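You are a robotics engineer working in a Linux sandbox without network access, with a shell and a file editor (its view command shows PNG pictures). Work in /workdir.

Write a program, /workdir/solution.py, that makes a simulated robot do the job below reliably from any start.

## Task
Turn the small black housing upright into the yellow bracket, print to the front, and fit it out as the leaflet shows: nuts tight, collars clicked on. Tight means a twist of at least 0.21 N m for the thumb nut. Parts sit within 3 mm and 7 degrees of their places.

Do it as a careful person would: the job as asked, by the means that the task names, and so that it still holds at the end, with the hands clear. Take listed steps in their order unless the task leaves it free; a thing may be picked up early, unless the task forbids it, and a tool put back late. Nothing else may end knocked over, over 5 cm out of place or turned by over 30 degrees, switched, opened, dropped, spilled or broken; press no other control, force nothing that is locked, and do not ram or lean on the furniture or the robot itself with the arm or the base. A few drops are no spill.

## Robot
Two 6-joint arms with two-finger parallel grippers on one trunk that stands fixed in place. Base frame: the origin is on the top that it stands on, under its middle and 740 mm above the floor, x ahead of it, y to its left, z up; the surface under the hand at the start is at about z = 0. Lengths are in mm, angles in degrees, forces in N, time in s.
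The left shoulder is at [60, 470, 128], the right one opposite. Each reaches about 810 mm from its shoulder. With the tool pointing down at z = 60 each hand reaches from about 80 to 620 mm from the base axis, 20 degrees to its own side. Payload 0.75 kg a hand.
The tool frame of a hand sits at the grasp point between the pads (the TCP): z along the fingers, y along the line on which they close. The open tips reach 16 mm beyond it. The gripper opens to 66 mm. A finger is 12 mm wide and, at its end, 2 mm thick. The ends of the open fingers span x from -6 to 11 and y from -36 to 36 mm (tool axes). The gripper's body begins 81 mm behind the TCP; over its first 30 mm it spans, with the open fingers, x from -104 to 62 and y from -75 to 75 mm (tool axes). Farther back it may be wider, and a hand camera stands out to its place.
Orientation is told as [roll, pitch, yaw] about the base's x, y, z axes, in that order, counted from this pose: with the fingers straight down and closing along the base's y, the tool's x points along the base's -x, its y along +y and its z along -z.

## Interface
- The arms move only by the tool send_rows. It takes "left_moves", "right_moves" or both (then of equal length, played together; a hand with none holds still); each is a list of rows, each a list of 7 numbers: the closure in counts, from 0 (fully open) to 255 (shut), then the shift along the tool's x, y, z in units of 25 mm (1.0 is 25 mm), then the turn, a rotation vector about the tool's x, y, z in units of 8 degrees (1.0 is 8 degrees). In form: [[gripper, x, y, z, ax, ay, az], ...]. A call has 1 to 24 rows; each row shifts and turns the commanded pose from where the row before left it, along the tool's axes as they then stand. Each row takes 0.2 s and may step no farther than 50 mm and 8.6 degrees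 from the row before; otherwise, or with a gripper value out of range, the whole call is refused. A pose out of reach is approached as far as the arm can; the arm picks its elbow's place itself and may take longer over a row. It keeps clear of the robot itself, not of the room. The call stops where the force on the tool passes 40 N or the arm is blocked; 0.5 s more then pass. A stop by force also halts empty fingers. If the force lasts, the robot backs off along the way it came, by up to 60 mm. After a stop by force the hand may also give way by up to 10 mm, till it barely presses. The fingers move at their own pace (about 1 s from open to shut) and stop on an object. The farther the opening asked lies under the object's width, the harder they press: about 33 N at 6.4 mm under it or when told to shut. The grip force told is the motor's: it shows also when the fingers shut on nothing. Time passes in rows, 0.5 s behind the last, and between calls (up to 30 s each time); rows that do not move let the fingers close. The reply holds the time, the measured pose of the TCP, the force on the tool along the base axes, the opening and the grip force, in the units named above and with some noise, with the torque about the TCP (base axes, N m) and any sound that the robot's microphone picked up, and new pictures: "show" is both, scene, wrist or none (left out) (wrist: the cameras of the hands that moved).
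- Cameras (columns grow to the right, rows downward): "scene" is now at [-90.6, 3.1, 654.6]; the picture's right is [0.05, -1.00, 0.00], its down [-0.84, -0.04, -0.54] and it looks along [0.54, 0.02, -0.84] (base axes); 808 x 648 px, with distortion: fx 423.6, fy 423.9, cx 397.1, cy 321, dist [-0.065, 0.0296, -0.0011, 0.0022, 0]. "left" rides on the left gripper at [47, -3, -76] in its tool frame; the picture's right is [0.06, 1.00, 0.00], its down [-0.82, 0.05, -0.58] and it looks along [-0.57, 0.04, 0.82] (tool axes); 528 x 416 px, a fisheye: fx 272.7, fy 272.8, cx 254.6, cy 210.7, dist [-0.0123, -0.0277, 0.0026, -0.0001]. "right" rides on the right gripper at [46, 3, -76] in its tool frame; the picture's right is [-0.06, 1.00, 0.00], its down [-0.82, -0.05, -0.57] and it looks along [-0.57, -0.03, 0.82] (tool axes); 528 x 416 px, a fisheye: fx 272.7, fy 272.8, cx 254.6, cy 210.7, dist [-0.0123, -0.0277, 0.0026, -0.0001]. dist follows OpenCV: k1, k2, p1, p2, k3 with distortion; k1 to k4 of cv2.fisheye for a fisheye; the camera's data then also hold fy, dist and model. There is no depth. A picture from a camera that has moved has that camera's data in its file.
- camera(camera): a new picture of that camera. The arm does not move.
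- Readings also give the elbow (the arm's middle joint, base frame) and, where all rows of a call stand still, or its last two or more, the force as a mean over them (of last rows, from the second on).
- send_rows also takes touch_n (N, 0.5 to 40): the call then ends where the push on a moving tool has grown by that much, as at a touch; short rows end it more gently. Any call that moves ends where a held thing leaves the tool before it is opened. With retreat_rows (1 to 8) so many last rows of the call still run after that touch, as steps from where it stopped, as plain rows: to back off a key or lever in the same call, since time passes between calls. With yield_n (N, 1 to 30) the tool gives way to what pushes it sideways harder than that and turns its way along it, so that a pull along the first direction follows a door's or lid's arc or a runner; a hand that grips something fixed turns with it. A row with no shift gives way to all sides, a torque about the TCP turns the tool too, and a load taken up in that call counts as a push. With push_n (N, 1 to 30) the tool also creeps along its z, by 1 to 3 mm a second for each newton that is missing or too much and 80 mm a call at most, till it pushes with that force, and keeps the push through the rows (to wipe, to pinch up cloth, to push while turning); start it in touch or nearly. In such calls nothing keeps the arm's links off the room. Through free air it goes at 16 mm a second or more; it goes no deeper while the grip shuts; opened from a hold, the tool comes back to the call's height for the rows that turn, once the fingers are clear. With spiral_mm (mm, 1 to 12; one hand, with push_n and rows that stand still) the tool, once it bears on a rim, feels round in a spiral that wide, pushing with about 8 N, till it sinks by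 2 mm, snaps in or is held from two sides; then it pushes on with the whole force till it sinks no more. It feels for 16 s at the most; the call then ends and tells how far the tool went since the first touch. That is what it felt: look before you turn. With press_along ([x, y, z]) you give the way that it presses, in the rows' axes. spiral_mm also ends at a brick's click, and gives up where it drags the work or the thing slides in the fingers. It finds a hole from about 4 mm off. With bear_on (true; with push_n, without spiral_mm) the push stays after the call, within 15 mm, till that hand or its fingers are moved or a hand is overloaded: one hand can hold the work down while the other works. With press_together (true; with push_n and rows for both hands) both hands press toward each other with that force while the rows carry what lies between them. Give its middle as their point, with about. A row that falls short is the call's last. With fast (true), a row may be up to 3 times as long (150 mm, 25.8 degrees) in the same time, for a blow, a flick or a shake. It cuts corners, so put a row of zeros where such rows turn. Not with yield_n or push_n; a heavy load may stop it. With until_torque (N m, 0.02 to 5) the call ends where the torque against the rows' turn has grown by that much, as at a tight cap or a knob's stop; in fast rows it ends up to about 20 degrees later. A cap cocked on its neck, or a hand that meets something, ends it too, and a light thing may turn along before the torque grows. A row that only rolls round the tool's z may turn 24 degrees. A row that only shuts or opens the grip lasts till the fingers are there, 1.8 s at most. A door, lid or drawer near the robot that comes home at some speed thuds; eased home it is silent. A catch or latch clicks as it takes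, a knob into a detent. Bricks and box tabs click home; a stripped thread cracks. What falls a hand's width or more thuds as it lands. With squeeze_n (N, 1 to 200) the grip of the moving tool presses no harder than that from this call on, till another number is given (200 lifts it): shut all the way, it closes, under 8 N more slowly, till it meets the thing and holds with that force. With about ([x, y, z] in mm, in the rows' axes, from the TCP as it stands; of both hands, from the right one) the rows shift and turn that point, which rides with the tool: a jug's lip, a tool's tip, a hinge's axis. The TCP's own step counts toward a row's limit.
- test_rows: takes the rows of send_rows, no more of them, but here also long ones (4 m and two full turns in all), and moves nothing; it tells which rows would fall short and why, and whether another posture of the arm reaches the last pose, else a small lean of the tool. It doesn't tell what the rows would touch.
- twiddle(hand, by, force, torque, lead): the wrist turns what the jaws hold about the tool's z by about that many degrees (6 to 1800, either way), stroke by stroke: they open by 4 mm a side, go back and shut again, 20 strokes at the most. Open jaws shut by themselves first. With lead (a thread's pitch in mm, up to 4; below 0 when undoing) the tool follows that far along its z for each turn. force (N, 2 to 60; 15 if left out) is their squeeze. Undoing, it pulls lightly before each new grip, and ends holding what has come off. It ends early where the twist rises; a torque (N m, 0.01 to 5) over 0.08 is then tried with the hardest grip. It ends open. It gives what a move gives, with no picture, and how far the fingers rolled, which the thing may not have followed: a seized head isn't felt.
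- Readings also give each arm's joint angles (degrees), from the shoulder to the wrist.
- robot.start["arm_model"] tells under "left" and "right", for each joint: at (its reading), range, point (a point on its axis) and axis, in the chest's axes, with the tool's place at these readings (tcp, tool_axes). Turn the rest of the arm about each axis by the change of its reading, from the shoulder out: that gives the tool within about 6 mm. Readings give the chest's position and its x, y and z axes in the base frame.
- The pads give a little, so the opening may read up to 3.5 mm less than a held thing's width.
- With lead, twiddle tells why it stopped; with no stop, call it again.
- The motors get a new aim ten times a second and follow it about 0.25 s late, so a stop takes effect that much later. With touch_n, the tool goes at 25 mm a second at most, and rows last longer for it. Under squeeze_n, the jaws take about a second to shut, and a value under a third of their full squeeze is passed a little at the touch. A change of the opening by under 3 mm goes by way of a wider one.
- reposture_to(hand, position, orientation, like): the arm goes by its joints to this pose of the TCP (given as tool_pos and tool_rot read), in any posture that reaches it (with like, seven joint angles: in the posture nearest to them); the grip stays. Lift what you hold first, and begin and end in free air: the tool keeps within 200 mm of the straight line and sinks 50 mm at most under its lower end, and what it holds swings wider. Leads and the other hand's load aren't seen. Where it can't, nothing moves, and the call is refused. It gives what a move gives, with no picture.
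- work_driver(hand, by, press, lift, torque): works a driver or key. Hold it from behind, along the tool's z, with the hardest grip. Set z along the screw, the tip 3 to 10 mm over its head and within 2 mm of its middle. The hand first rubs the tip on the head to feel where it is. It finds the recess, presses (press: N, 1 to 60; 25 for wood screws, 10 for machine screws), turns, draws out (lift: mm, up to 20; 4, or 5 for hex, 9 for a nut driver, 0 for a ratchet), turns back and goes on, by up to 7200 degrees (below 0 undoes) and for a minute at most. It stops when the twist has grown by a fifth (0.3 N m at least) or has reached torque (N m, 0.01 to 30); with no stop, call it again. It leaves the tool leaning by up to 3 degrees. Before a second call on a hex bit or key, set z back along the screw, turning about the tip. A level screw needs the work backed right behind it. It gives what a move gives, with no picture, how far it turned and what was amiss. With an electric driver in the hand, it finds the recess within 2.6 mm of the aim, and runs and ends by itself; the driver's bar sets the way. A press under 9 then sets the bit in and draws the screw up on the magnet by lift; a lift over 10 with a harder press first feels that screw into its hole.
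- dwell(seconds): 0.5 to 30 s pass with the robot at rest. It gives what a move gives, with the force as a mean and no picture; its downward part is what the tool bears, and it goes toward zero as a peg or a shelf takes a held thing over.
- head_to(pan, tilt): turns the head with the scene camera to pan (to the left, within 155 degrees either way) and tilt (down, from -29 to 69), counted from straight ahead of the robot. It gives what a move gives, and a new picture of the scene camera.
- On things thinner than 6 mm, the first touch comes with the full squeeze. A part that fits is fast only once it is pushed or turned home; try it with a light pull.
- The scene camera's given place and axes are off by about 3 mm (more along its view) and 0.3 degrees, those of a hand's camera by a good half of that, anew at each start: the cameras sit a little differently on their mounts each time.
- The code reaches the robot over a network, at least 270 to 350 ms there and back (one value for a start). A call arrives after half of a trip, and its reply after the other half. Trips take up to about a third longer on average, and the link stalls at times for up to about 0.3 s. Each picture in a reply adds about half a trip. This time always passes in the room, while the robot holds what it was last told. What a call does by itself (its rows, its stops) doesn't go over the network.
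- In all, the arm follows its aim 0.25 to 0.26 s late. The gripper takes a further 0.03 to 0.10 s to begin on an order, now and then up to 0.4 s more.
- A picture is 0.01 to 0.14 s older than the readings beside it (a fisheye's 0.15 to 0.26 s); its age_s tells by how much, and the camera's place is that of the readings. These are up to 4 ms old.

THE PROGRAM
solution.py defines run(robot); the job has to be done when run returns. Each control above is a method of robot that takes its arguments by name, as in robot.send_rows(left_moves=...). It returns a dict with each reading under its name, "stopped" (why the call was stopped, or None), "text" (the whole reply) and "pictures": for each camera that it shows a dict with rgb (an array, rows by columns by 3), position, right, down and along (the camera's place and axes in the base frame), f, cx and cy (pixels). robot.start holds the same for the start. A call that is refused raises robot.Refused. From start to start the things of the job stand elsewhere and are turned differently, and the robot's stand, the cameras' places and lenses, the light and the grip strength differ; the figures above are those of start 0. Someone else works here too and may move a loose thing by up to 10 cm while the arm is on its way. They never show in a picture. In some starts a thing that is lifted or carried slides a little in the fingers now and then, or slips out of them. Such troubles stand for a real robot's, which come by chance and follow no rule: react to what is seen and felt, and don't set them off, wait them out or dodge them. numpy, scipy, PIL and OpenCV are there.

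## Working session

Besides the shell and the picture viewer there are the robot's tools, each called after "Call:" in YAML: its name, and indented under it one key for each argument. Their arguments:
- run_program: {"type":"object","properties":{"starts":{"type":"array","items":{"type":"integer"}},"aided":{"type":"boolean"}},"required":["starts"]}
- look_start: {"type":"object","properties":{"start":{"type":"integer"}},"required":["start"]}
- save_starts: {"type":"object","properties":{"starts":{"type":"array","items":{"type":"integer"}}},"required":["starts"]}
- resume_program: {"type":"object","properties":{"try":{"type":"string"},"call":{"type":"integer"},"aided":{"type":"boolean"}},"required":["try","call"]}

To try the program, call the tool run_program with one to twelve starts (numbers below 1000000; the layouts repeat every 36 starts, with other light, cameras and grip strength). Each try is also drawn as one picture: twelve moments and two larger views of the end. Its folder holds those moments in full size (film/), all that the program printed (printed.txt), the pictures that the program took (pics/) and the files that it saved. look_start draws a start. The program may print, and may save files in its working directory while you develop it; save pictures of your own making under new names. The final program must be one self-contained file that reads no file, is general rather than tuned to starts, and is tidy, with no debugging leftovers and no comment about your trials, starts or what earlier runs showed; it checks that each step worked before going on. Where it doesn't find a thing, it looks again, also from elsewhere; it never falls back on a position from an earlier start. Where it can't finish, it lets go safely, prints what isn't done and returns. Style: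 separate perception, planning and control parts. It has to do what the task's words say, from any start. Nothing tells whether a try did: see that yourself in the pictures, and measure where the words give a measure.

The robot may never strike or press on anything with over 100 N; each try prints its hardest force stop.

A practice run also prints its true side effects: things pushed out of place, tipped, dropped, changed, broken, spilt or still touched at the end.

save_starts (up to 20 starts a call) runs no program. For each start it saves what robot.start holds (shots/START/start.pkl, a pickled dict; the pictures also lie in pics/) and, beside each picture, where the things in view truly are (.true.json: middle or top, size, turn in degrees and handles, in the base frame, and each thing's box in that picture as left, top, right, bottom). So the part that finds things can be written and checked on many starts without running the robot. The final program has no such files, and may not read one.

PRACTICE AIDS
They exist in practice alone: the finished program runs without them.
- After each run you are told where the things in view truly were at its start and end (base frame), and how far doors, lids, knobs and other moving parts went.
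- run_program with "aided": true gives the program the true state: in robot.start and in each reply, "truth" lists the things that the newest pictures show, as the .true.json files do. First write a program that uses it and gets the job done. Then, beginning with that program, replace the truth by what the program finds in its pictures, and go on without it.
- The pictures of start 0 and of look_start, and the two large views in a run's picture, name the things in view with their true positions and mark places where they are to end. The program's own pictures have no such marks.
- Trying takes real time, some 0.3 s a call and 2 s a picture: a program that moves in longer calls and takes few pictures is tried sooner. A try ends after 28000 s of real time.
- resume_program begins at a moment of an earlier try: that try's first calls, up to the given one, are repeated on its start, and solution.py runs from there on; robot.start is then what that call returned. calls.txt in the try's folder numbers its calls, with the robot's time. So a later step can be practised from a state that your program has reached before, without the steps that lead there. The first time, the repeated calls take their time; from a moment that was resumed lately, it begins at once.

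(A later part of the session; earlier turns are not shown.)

View /workdir/dev/v.jpg

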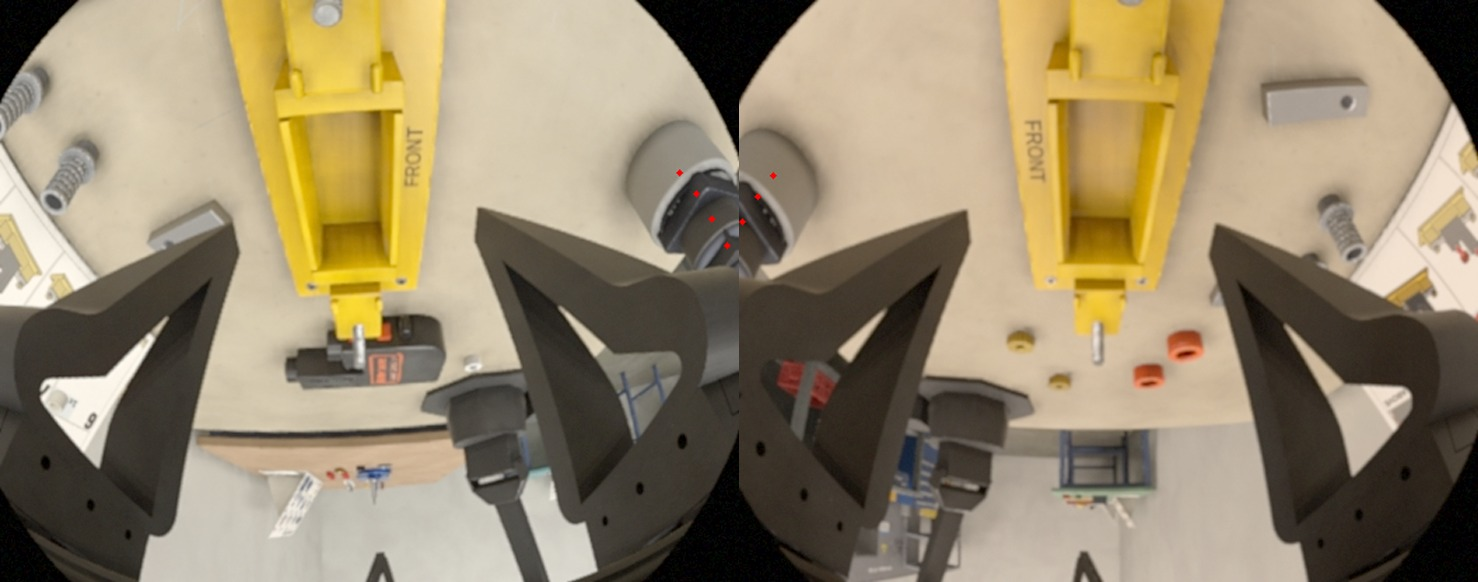

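```bash
cd /workdir; ls; ls dev dev/src runs; wc -l dev/src/*; cat dev/src/00_head.py dev/src/10_shapes.py dev/src/15_things.py
```

```text
dev
pics
runs
shots
solution.py
start0
dev:
ba0.py
base0.py
cal.pkl
cam0.py
fing.py
l0.py
m0.jpg
m1.jpg
m2.jpg
models.py
mont.py
pre.py
src
t1.py
t2.py
t3.py
t4.py
t5.py
t6.py
tools.py
v.jpg
v2.jpg

dev/src:
00_head.py
10_shapes.py
15_things.py
20_vision.py
30_calib.py
40_plan.py

runs:
002_start1
004_start0
005_start24
006_start28
006_start3
006_start34
   80 dev/src/00_head.py
   88 dev/src/10_shapes.py
   97 dev/src/15_things.py
  232 dev/src/20_vision.py
   59 dev/src/30_calib.py
  147 dev/src/40_plan.py
  703 total
"""Assemble the cable guide: housing, toe clamps, thumb nuts, spring, slider, spouts and collars.

Lengths are in mm, angles in degrees, poses are 4 x 4 matrices in the base frame.
The file has four parts: geometry, perception, planning and control.
"""
import itertools
from dataclasses import dataclass, field

import cv2
import numpy as np
from scipy.spatial import ConvexHull
from scipy.spatial.transform import Rotation

# ======================================================================================
# Geometry: poses and the shapes of the things
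# ======================================================================================

UP = np.array([0.0, 0.0, 1.0])


def unit(v):
    v = np.asarray(v, float)
    return v / (np.linalg.norm(v, axis=-1, keepdims=True) + 1e-12)


def turn(vector):
    """Rotation matrix of a rotation vector."""
    return cv2.Rodrigues(np.radians(np.asarray(vector, float)))[0]


def turn_vector(matrix):
    return Rotation.from_matrix(matrix).as_rotvec(degrees=True)


def pose(position=(0, 0, 0), rotation=np.eye(3)):
    out = np.eye(4)
    out[:3, :3], out[:3, 3] = rotation, position
    return out


def inverse(frame):
    return pose(-frame[:3, :3].T @ frame[:3, 3], frame[:3, :3].T)


def carry(frame, points):
    """Points given in a frame, in the frame's parent."""
    return np.asarray(points, float) @ frame[:3, :3].T + frame[:3, 3]


def shifted(frame, by):
    return pose(frame[:3, 3] + by, frame[:3, :3])


def nudge(step, pivot):
    """Rigid motion of a shift step[:3] and a turn step[3:] about a pivot."""
    rotation = turn(step[3:])
    return pose(pivot + step[:3] - rotation @ pivot, rotation)


def difference(goal, start):
    """Shift and turn, along the base axes, that lead from one pose to another."""
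    return np.r_[goal[:3, 3] - start[:3, 3], turn_vector(goal[:3, :3] @ start[:3, :3].T)]


def displaced(frame, step):
    return pose(frame[:3, 3] + step[:3], turn(step[3:]) @ frame[:3, :3])


def heading(vector):
    return float(np.degrees(np.arctan2(vector[1], vector[0])))


def angle_between(a, b):
    return float(np.degrees(np.arccos(np.clip(unit(a) @ unit(b), -1, 1))))


def wrapped(angle):
    return (angle + 180) % 360 - 180


# Typical colours of the surfaces. Only their differences across an edge are used.
COLOURS = {
    'table': (175, 163, 138), 'shade': (80, 72, 56), 'hole': (12, 12, 12), 'finger': (26, 24, 22),
    'yellow': (190, 148, 18),
    'black': (48, 48, 50),
    'orange': (215, 70, 32), 'orange side': (140, 42, 18),
    'brass': (180, 150, 55), 'brass side': (105, 78, 22),
    'green': (50, 140, 65), 'green side': (28, 80, 34),
    'white': (235, 230, 222), 'white side': (165, 160, 148),
    'steel': (150, 150, 152), 'steel side': (105, 103, 98),
    'grey': (125, 127, 133), 'grey side': (66, 66, 66),
}
SURFACE = {name: index for index, name in enumerate(COLOURS)}


class Solid:
    """Convex body between two matching outlines; the faces that look along `face` have the colour `top`."""

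    def __init__(self, lower, upper, top, side=None, face=UP):
        lower, upper = np.asarray(lower, float), np.asarray(upper, float)
        self.corners = np.vstack([lower, upper])
        planes = np.unique(np.round(ConvexHull(self.corners).equations, 6), axis=0)
        self.normals, self.offsets = planes[:, :3], planes[:, 3]
        side = side or (top + ' side' if top + ' side' in SURFACE else top)
        self.surfaces = np.where(self.normals @ face > 0.6, SURFACE[top], SURFACE[side])
        self.edges = [(a, b) for ring in (lower, upper) for a, b in zip(ring, np.roll(ring, 1, 0))]
        self.edges += list(zip(lower, upper))
        self.centre = (self.corners.min(0) + self.corners.max(0)) / 2
        self.radius = np.linalg.norm(self.corners - self.centre, axis=1).max()

    def cast(self, origin, rays):
        """Indices of the rays that hit, with the distance and the surface met."""
        to_centre = self.centre - origin
        near = np.flatnonzero((rays @ to_centre) ** 2 > to_centre @ to_centre - self.radius ** 2)
        slope = rays[near] @ self.normals.T
        reach = -(self.normals @ origin + self.offsets) / np.where(np.abs(slope) < 1e-9, 1e-9, slope)
        entry = np.where(slope < -1e-9, reach, -np.inf)
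        depth = entry.max(1)
        hit = (depth > 0) & (depth < np.where(slope >= -1e-9, reach, np.inf).min(1))
        return near[hit], depth[hit], self.surfaces[entry[hit].argmax(1)]

    def distance(self, points):
        """A lower bound of the distance to points, negative inside."""
        return (points @ self.normals.T + self.offsets).max(1)


class Shape:
    """Union of solids, with sample points along their edges."""

    def __init__(self, solids, spacing):
        self.solids = solids
        points, tangents = [], []
        for a, b in (edge for solid in solids for edge in solid.edges):
            length = np.linalg.norm(b - a)
            if length > 0.3:
                count = max(1, round(length / spacing))
                points.append(a + np.outer((np.arange(count) + 0.5) / count, b - a))
                tangents.append(np.tile((b - a) / length, (count, 1)))
        self.points, self.tangents = np.vstack(points), np.vstack(tangents)


def prism(outline, low, high, top, side=None):
    return Solid([(x, y, low) for x, y in outline], [(x, y, high) for x, y in outline], top, side)


def rectangle(x0, x1, y0, y1):
    return [(x0, y0), (x1, y0), (x1, y1), (x0, y1)]


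def arc(x, y, radius, start=0, end=360, count=32):
    angles = np.radians(np.linspace(start, end, count, endpoint=end - start < 360))
    return list(zip(x + radius * np.cos(angles), y + radius * np.sin(angles)))


def cylinder(radius, low, high, top, side=None, y=0.0, x=0.0):
    return prism(arc(x, y, radius, count=32 if radius > 6 else 16), low, high, top, side)


def spot(radius, height, colour, y=0.0, x=0.0):
    """A round mark on a top face, such as the mouth of a hole."""
    return cylinder(radius, height - 0.1, height + radius * 0.002 + 0.02 / radius, colour, colour, y, x)


def slab(outline, front, back, top, side=None):
    """Prism along x with an outline in y and z; the face to the front has the colour `top`."""
    return Solid([(front, y, z) for y, z in outline], [(back, y, z) for y, z in outline], top, side, (-1, 0, 0))


# The bracket's frame: origin under its middle, FRONT toward -x. The housing's frame: origin in the
# middle of its underside, print toward -x, tall tower toward +y.
POCKET_FLOOR = 10.5
WALL_TOP = 52.0
PEDESTAL_TOP = 58.0
STUD_Y, STUD_TOP = 105.2, 87.5
TALL_MOUTH = np.array([0.0, 30.5, 174.0])
SHORT_MOUTH = np.array([0.0, -30.5, 118.5])
HOUSING_HALF = 19.0
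CLAMP_HOLE = 21.0
FINGER_TIP = 16.0
FULL_OPENING = 66.0


def stud_solid(side):
    return cylinder(3.7, PEDESTAL_TOP, STUD_TOP, 'steel', 'steel', y=side * STUD_Y)


def bracket_shape():
    solids = [prism(rectangle(-49.6, 49.6, -134.4, 134.4), 0, POCKET_FLOOR, 'yellow')]
    for s in (-1, 1):
        solids += [prism(rectangle(-15.2, 15.2, s * 65.8, s * 122.3), POCKET_FLOOR, PEDESTAL_TOP, 'yellow'),
                   prism(rectangle(-24, 24, s * 51.5, s * 64.6), POCKET_FLOOR, WALL_TOP, 'yellow'),
                   prism(rectangle(s * 20, s * 24, -51.5, 51.5), POCKET_FLOOR, WALL_TOP - 1, 'yellow'),
                   stud_solid(s)]
        for t in (-1, 1):
            solids += [spot(4.5, POCKET_FLOOR, 'steel', s * 120.2, t * 35.9),
                       prism(rectangle(t * 12, t * 15, s * 67, s * 77), PEDESTAL_TOP, PEDESTAL_TOP + 5, 'yellow')]
    return Shape(solids, 4)


def housing_shape():
    half, t = 49.6, HOUSING_HALF
    belly = (arc(half - 6, 6, 6, 270, 360, 4) + rectangle(-half, half, 0, 84)[2:]
             + arc(35 - half, 35, 35, 180, 270, 9))
    solids = [slab(belly, -t, t, 'black'),
              slab(rectangle(11.6, half, 84, 160), -t, t, 'black'),
              slab(rectangle(-half, -11.6, 84, 104), -t, t, 'black'),
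              slab(rectangle(-63.8, 63.8, 40.2, 46.6), -9, 9, 'black'),
              slab(rectangle(-39.8, 39.8, 46.4, 79.4), -t - 0.02, 0.1 - t, 'orange', 'orange')]
    for mouth in (TALL_MOUTH, SHORT_MOUTH):
        solids += [cylinder(15, mouth[2] - 14.5, mouth[2], 'black', y=mouth[1]), spot(11.5, mouth[2], 'hole', mouth[1])]
    for s, z in ((1, 63.2), (1, 91.3), (1, 142), (-1, 63.2), (-1, 91.3)):
        solids.append(slab(rectangle(s * (half - 1), s * (half + 1.6), z - 6, z + 6), -7.5, 7.5, 'orange', 'orange'))
    return Shape(solids, 3)


def finger_shape(opening):
    """Both fingers in the tool frame."""
    solids = []
    for s in (-1, 1):
        def at(x, y, z):
            return x, s * (opening / 2 + y), z
        solids += [Solid([at(8.3, 0.5, FINGER_TIP), at(-1.7, 0.5, FINGER_TIP), at(-1.7, 2.2, FINGER_TIP), at(8.3, 2.2, FINGER_TIP)],
                         [at(20.3, 5, -45), at(-25, 7.3, -45), at(-25, 29.5, -45), at(20.3, 29.5, -45)], 'finger'),
                   prism(rectangle(-25, 25, s * (opening / 2 + 7.5), s * (opening / 2 + 45)), -75, -45, 'finger')]
    return Shape(solids, 3)


def ring_shape(radius, height, bore, colour, inside):
    return Shape([cylinder(radius, 0, height, colour), spot(bore, height, inside)], 3)


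@dataclass(frozen=True, eq=False)
class Kind:
    """A sort of thing. Its frame has the origin in the middle of its underside."""
    name: str
    shape: Shape
    height: float
    radius: float         # of a circle round it, seen from above
    width: float = 0.0    # between the fingers
    grip: tuple = (0, 0, 0)  # the point that the middle of the finger tips goes to
    round: bool = True


BRACKET = bracket_shape()
HOUSING = Kind('housing', housing_shape(), 174, 64, 38, round=False)
CLAMP = Kind('toe clamp', Shape([prism(rectangle(-34, 34, -11, 11), 0, 12, 'steel', 'shade'),
                                 spot(4.7, 12, 'hole', x=-CLAMP_HOLE)], 2), 12, 36, 22, (-6, 0, 5.5), round=False)
NUT = Kind('thumb nut', ring_shape(14.5, 16, 4.5, 'brass', 'hole'), 16, 15, 30, (0, 0, 6))
SPRING = Kind('spring', ring_shape(10.3, 45, 7, 'green', 'green side'), 45, 11, 21, (0, 0, 32))
SLIDER = Kind('slider', ring_shape(11, 14, 6, 'white', 'white side'), 14, 11, 22, (0, 0, 7))
SPOUT = Kind('hose spout', Shape([cylinder(11, 0, 12, 'grey'), cylinder(15.5, 12, 15, 'grey'), cylinder(10, 15, 50, 'grey'),
                                  spot(7, 50, 'hole')], 3), 50, 16, 20, (0, 0, 30))
COLLAR = Kind('collar', ring_shape(20, 20.5, 11.5, 'orange', 'orange side'), 20.5, 20, 40, (0, 0, 8))


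@dataclass(eq=False)
class Thing:
    kind: Kind
    pose: np.ndarray

    @property
    def body(self):
        return self.kind.shape, self.pose
```

```bash
cd /workdir; cat dev/src/20_vision.py dev/src/30_calib.py
```

```text
# ======================================================================================
# Perception
# ======================================================================================

def tone(rgb):
    """Brightness, redness and yellowness."""
    r, g, b = np.moveaxis(np.asarray(rgb, np.float32), -1, 0)
    total = (r + g + b + 30) / 3
    return np.stack([total / 300, (r - g) / total, (0.3 * r + 0.7 * g - b) / total], -1)


PAINT = np.array(list(COLOURS.values()), float)
SHINY = [SURFACE['steel'], SURFACE['steel side'], SURFACE['brass']]


class Picture:
    """A camera picture with its lens and its pose."""

    def __init__(self, data):
        self.rgb = np.asarray(data['rgb'])
        left, _, right = np.linalg.svd(np.column_stack([data['right'], data['down'], data['along']]))
        self.pose = pose(data['position'], left @ right)
        self.focal = np.array([data['f'], data.get('fy', data['f'])])
        self.middle = np.array([data['cx'], data['cy']])
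        self.k = np.r_[data.get('dist', ()), np.zeros(5)]
        self.fisheye = data.get('model') == 'fisheye'
        self.smooth = cv2.GaussianBlur(self.rgb.astype(np.float32), (0, 0), 0.6)
        self.tone = tone(self.smooth)

    def project(self, points):
        local = carry(inverse(self.pose), points)
        k = self.k
        if self.fisheye:
            off_axis = np.hypot(local[..., 0], local[..., 1]) + 1e-9
            angle = np.minimum(np.arctan2(off_axis, local[..., 2]), 1.5)
            return local[..., :2] * (angle * self._bulge(angle) / off_axis)[..., None] * self.focal + self.middle
        return self._distort(local[..., :2] / np.maximum(local[..., 2:], 1.0)) * self.focal + self.middle

    def _bulge(self, angle):
        return np.polyval([*self.k[3::-1], 1.0], angle ** 2)

    def _distort(self, flat):
        k1, k2, p1, p2, k3 = self.k[:5]
        x, y = flat[..., 0], flat[..., 1]
        r2 = x * x + y * y
        gain = 1 + r2 * (k1 + r2 * (k2 + r2 * k3))
        return np.stack([x * gain + 2 * p1 * x * y + p2 * (r2 + 2 * x * x),
                         y * gain + p1 * (r2 + 2 * y * y) + 2 * p2 * x * y], -1)

    def rays(self, pixels):
        seen = (np.asarray(pixels, float) - self.middle) / self.focal
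        if self.fisheye:
            radius = np.linalg.norm(seen, axis=-1, keepdims=True) + 1e-9
            angle = radius
            for _ in range(12):
                angle = np.minimum(radius / self._bulge(angle), 1.5)
            local = np.concatenate([seen / radius * np.sin(angle), np.cos(angle)], -1)
        else:
            flat = seen
            for _ in range(8):
                flat = flat + seen - self._distort(flat)
            local = unit(np.concatenate([flat, np.ones_like(flat[..., :1])], -1))
        return local @ self.pose[:3, :3].T

    def on_plane(self, pixels, height):
        rays, eye = self.rays(pixels), self.pose[:3, 3]
        return eye + rays * ((height - eye[2]) / rays[..., 2:])

    def shows(self, pixels, margin=4):
        height, width = self.rgb.shape[:2]
        inside = np.all((pixels > margin) & (pixels < np.array([width, height]) - 1 - margin), -1)
        if self.fisheye:
            inside &= np.linalg.norm((pixels - self.middle) / self.focal, axis=-1) < 0.92
        return inside

    @staticmethod
    def sample(image, pixels):
        grid = np.asarray(pixels, np.float32)
        return cv2.remap(image, grid[..., 0], grid[..., 1], cv2.INTER_LINEAR, borderMode=cv2.BORDER_REPLICATE)


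def surfaces_met(eye, rays, bodies):
    """The surface that each ray meets first, and the index of its body (-1 for the table)."""
    depth = np.full(len(rays), np.inf)
    surface = np.full(len(rays), SURFACE['table'])
    owner = np.full(len(rays), -1)
    for number, (shape, frame) in enumerate(bodies):
        origin, local = carry(inverse(frame), eye), rays @ frame[:3, :3]
        for solid in shape.solids:
            index, distance, met = solid.cast(origin, local)
            nearer = distance < depth[index]
            index = index[nearer]
            depth[index], surface[index], owner[index] = distance[nearer], met[nearer], number
    return surface, owner


@dataclass
class Outline:
    """Edge points that should be visible, with their picture normals and the change of tone across them."""
    points: np.ndarray
    normals: np.ndarray
    change: np.ndarray  # direction in which the tone changes across the edge
    gauge: np.ndarray   # weights of red, green and blue that measure this change, 1 when in full
    shiny: np.ndarray   # whether one side is metal, which may be the brighter or the darker
    body: np.ndarray


def visible_outline(picture, bodies, others, clear=3.0):
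    """The edges of `bodies` that part two different surfaces, as far as no other body hides them."""
    points = np.vstack([carry(frame, shape.points) for shape, frame in bodies])
    tangents = np.vstack([shape.tangents @ frame[:3, :3].T for shape, frame in bodies])
    body = np.concatenate([np.full(len(shape.points), n) for n, (shape, _) in enumerate(bodies)])
    pixels = picture.project(points)
    along = picture.project(points + 0.5 * tangents) - pixels
    normals = unit(along) @ np.array([[0.0, 1.0], [-1.0, 0.0]])
    eye, everything = picture.pose[:3, 3], list(bodies) + list(others)

    def probe(index, offsets):
        spots = pixels[index] + np.multiply.outer(offsets, normals[index])
        surface, owner = surfaces_met(eye, picture.rays(spots.reshape(-1, 2)), everything)
        return surface.reshape(len(offsets), -1), owner.reshape(len(offsets), -1)

    keep = np.flatnonzero(picture.shows(pixels) & (np.linalg.norm(along, axis=1) > 0.05))
    close, owner = probe(keep, [-0.03, 0.03])
    parts = (close[0] != close[1]) & np.any(owner == body[keep], 0)
    keep, close = keep[parts], close[:, parts]
    wide, _ = probe(keep, [-1.2, 1.2, -clear, clear])
    plain = np.all(wide[:2] == close, 0)
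    plain &= np.all(wide != SURFACE['finger'], 0) | np.any(close == SURFACE['finger'], 0) & (clear == 0)
    keep, close = keep[plain], close[:, plain]
    change = tone(PAINT[close[1]]) - tone(PAINT[close[0]])
    shiny = np.isin(close, SHINY).any(0) & (np.abs(change[:, 0]) < 0.2)
    change[shiny, 0] = 0.12
    middle = PAINT[close].mean(0)
    gauge = np.einsum('nkc,nc->nk', tone(middle[:, None] + np.eye(3)) - tone(middle)[:, None], unit(change))
    gauge /= np.linalg.norm(change, axis=1, keepdims=True) + 0.1
    return Outline(points[keep], normals[keep], unit(change), gauge, shiny, body[keep])


def edge_strength(picture, outline, spots, span, pick=slice(None)):
    """How much the picture changes at `spots` (point, trial, 2) in the way that each edge should; 1 is in full."""
    def across(image, distance):
        step = distance * outline.normals[pick, None, :]
        return picture.sample(image, spots + step) - picture.sample(image, spots - step)

    shiny = outline.shiny[pick]
    amount = np.einsum('ntc,nc->nt', across(picture.smooth, span), outline.gauge[pick])
    seen = across(picture.tone, max(span, 1.6))
    darker = np.minimum(across(picture.tone[..., 0], span), 0) * shiny[:, None]
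    amount -= 1800 * darker * outline.gauge[pick].mean(1, keepdims=True).clip(0)
    seen[shiny, :, 0] = np.abs(seen[shiny, :, 0])
    agreement = np.einsum('ntc,nc->nt', unit(seen), outline.change[pick])
    return np.maximum(amount, 0) * np.clip(2.5 * agreement - 0.75, 0, 1)


def best_shift(picture, outline, reach):
    """The shift of the whole outline, in pixels, that lays it best on the picture's edges."""
    pick = np.linspace(0, len(outline.points) - 1, min(len(outline.points), 160)).astype(int)
    steps = np.arange(-reach, reach + 0.1, 2.0 if reach > 12 else 1.0)
    shifts = np.stack(np.meshgrid(steps, steps), -1).reshape(-1, 2)
    strength = edge_strength(picture, outline, picture.project(outline.points[pick])[:, None, :] + shifts, 2.5, pick)
    score = (strength / (strength + 0.3)).mean(0)
    return shifts[np.argmax(score * (1 - 0.15 * (shifts ** 2).sum(1) / reach ** 2))]


def nearest_edges(picture, pixels, outline, reach):
    """For each outline point, the offset of its edge along the normal and that edge's weight."""
    offsets = np.arange(-reach - 0.5, reach + 0.6, 0.5)
    spots = pixels[:, None, :] + offsets[:, None] * outline.normals[:, None, :]
    strength = edge_strength(picture, outline, spots, 0.9)
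    before, here, after = strength[:, :-2], strength[:, 1:-1], strength[:, 2:]
    quality = ((here >= before) & (here > after)) * here ** 2 / (here ** 2 + 0.1 ** 2)
    best = np.argmax(quality * np.abs(here) ** 0.4 * np.exp(-0.4 * (offsets[1:-1] / reach) ** 2), 1)
    row = np.arange(len(best))
    before, here, after = before[row, best], here[row, best], after[row, best]
    fine = 0.25 * (after - before) / np.maximum(2 * here - before - after, 1e-6)
    return offsets[1:-1][best] + np.clip(fine, -0.25, 0.25), quality[row, best]


@dataclass
class Fit:
    motion: np.ndarray       # takes the bodies from where they were thought to be to where they are seen
    score: float             # share of the expected edges that the picture shows
    count: int               # number of expected edge points
    information: np.ndarray  # what the edges tell of the shift and turn about the pivot
    evidence: np.ndarray     # the information times the shift and turn that the edges alone would give
    step: np.ndarray         # the motion as a shift and a turn about the pivot


def fit_edges(picture, bodies, others, pivot, spread, search=0, reaches=(6, 4, 2.5, 2), clear=3.0):
    """Moves the bodies, as one, onto their edges in the picture.

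    `spread` is the prior uncertainty (deviations or a covariance) of the shift and turn about `pivot`,
    `search` how many
    pixels off the bodies may be at first.
    """
    pivot = np.asarray(pivot, float)
    spread = np.asarray(spread, float)
    prior = np.linalg.inv(spread if spread.ndim == 2 else np.diag(spread ** 2))
    step, information, score, count = np.zeros(6), np.zeros((6, 6)), 0.0, 0

    def pixels_and_slopes(points):
        here = picture.project(carry(nudge(step, pivot), points))
        return here, np.stack([(picture.project(carry(nudge(step + 0.01 * axis, pivot), points)) - here) / 0.01
                               for axis in np.eye(6)], -1)

    for reach in ([None] if search else []) + list(reaches):
        motion = nudge(step, pivot)
        outline = visible_outline(picture, [(shape, motion @ frame) for shape, frame in bodies], others, clear)
        count = len(outline.points)
        if count < 10:
            return Fit(motion, 0.0, count, np.zeros((6, 6)), np.zeros(6), step)
        points = carry(inverse(motion), outline.points)
        pixels, slopes = pixels_and_slopes(points)
        if reach is None:
            slopes = slopes.reshape(-1, 6)
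            wanted = np.tile(best_shift(picture, outline, search), count)
            step = step + np.linalg.solve(slopes.T @ slopes / count + prior, slopes.T @ wanted / count)
            continue
        offsets, quality = nearest_edges(picture, pixels, outline, reach)
        slopes = np.einsum('nc,ncp->np', outline.normals, slopes)
        change = np.zeros(6)
        for width in np.geomspace(reach, max(0.6, reach / 5), 6):
            weights = quality / (1 + ((offsets - slopes @ change) / width) ** 2) ** 2
            weights *= min(1.0, 100 / count) / max(0.5, width) ** 2
            information = slopes.T @ (weights[:, None] * slopes)
            change = np.linalg.solve(information + prior, slopes.T @ (weights * offsets) - prior @ step)
        step = step + change
        score = float(np.mean(np.minimum(1, 2 * quality) * (np.abs(offsets - slopes @ change) < 1.2)))
    return Fit(nudge(step, pivot), score, count, information, (information + prior) @ step, step)


class PoseError:
    """Kalman filter for how far a tool truly lies from its reading.

    The error is linear in offsets, scale errors and sag of the joints, an offset of the whole arm and one of
    the tool; the rest is a local term that fades with the distance from the last observation.
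    """
    SPREAD = np.r_[0.8, 0.8, 1.0, 2.0, 2.0, 2.0,  [0.5] * 6,  0.2, 0.4, 0.3, 0.6,  3.0, 3.0, 2.0,  1.0, 1.0, 1.0, 0.5, 0.5, 0.5,
                   0.7, 0.7, 0.7, 0.15, 0.15, 0.15]
    USUAL_JOINTS = np.array([60.0, 20.0, 70.0, 0.0, 80.0, 0.0])

    def __init__(self, linkage):
        self.linkage = linkage
        self.state = np.zeros(len(self.SPREAD))
        self.covariance = np.diag(self.SPREAD ** 2)
        self.last_seen = pose()

    def _fading(self, reading):
        step = difference(reading, self.last_seen)
        return np.exp(-np.linalg.norm(step[:3]) / 150 - np.linalg.norm(step[3:]) / 90)

    def _terms(self, reading):
        posture, tcp = self.linkage.posture(reading), reading[:3, 3]
        joints = np.vstack([np.radians(np.cross(posture.axes, tcp - posture.points)).T, posture.axes.T])
        _, shoulder, elbow, wrist = posture.points[:4]
        weights = (((shoulder + elbow) / 2, 8, 1), ((elbow + wrist) / 2, 8, 2), (wrist + 0.35 * (tcp - wrist), 9, 4))
        torques = [sum(np.cross(place - posture.points[j], -weight * UP) @ posture.axes[j] / 1000
                       for place, weight, last in weights if j <= last) for j in range(1, 5)]
        usual = self.USUAL_JOINTS * [-np.sign(shoulder[1]), 1, 1, 1, 1, 1]
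        return np.hstack([joints, joints * np.radians(posture.joints - usual), joints[:, 1:5] * torques, np.eye(6)[:, :3],
                          np.kron(np.eye(2), reading[:3, :3]), np.eye(6)])

    def _carried_to(self, reading):
        keep = np.r_[np.ones(len(self.state) - 6), np.full(6, self._fading(reading))]
        return keep * self.state, self.covariance * np.outer(keep, keep) + np.diag((1 - keep ** 2) * self.SPREAD ** 2)

    def true(self, reading):
        return displaced(reading, self._terms(reading) @ self._carried_to(reading)[0])

    def reading(self, true):
        reading = true
        for _ in range(2):
            reading = displaced(reading, difference(true, self.true(reading)))
        return reading

    def doubt(self, reading):
        """Covariance of the true pose."""
        terms = self._terms(reading)
        return terms @ self._carried_to(reading)[1] @ terms.T

    def learn(self, reading, information, evidence, noise):
        """Takes in that the true pose lies off the estimate by x, where information @ x = evidence."""
        terms = self._terms(reading)
        state, covariance = self._carried_to(reading)
        soften = np.linalg.inv(np.eye(6) + information @ np.diag(np.square(noise)))
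        self.covariance = np.linalg.inv(np.linalg.inv(covariance) + terms.T @ soften @ information @ terms)
        self.state = state + self.covariance @ terms.T @ soften @ evidence
        self.last_seen = reading
```

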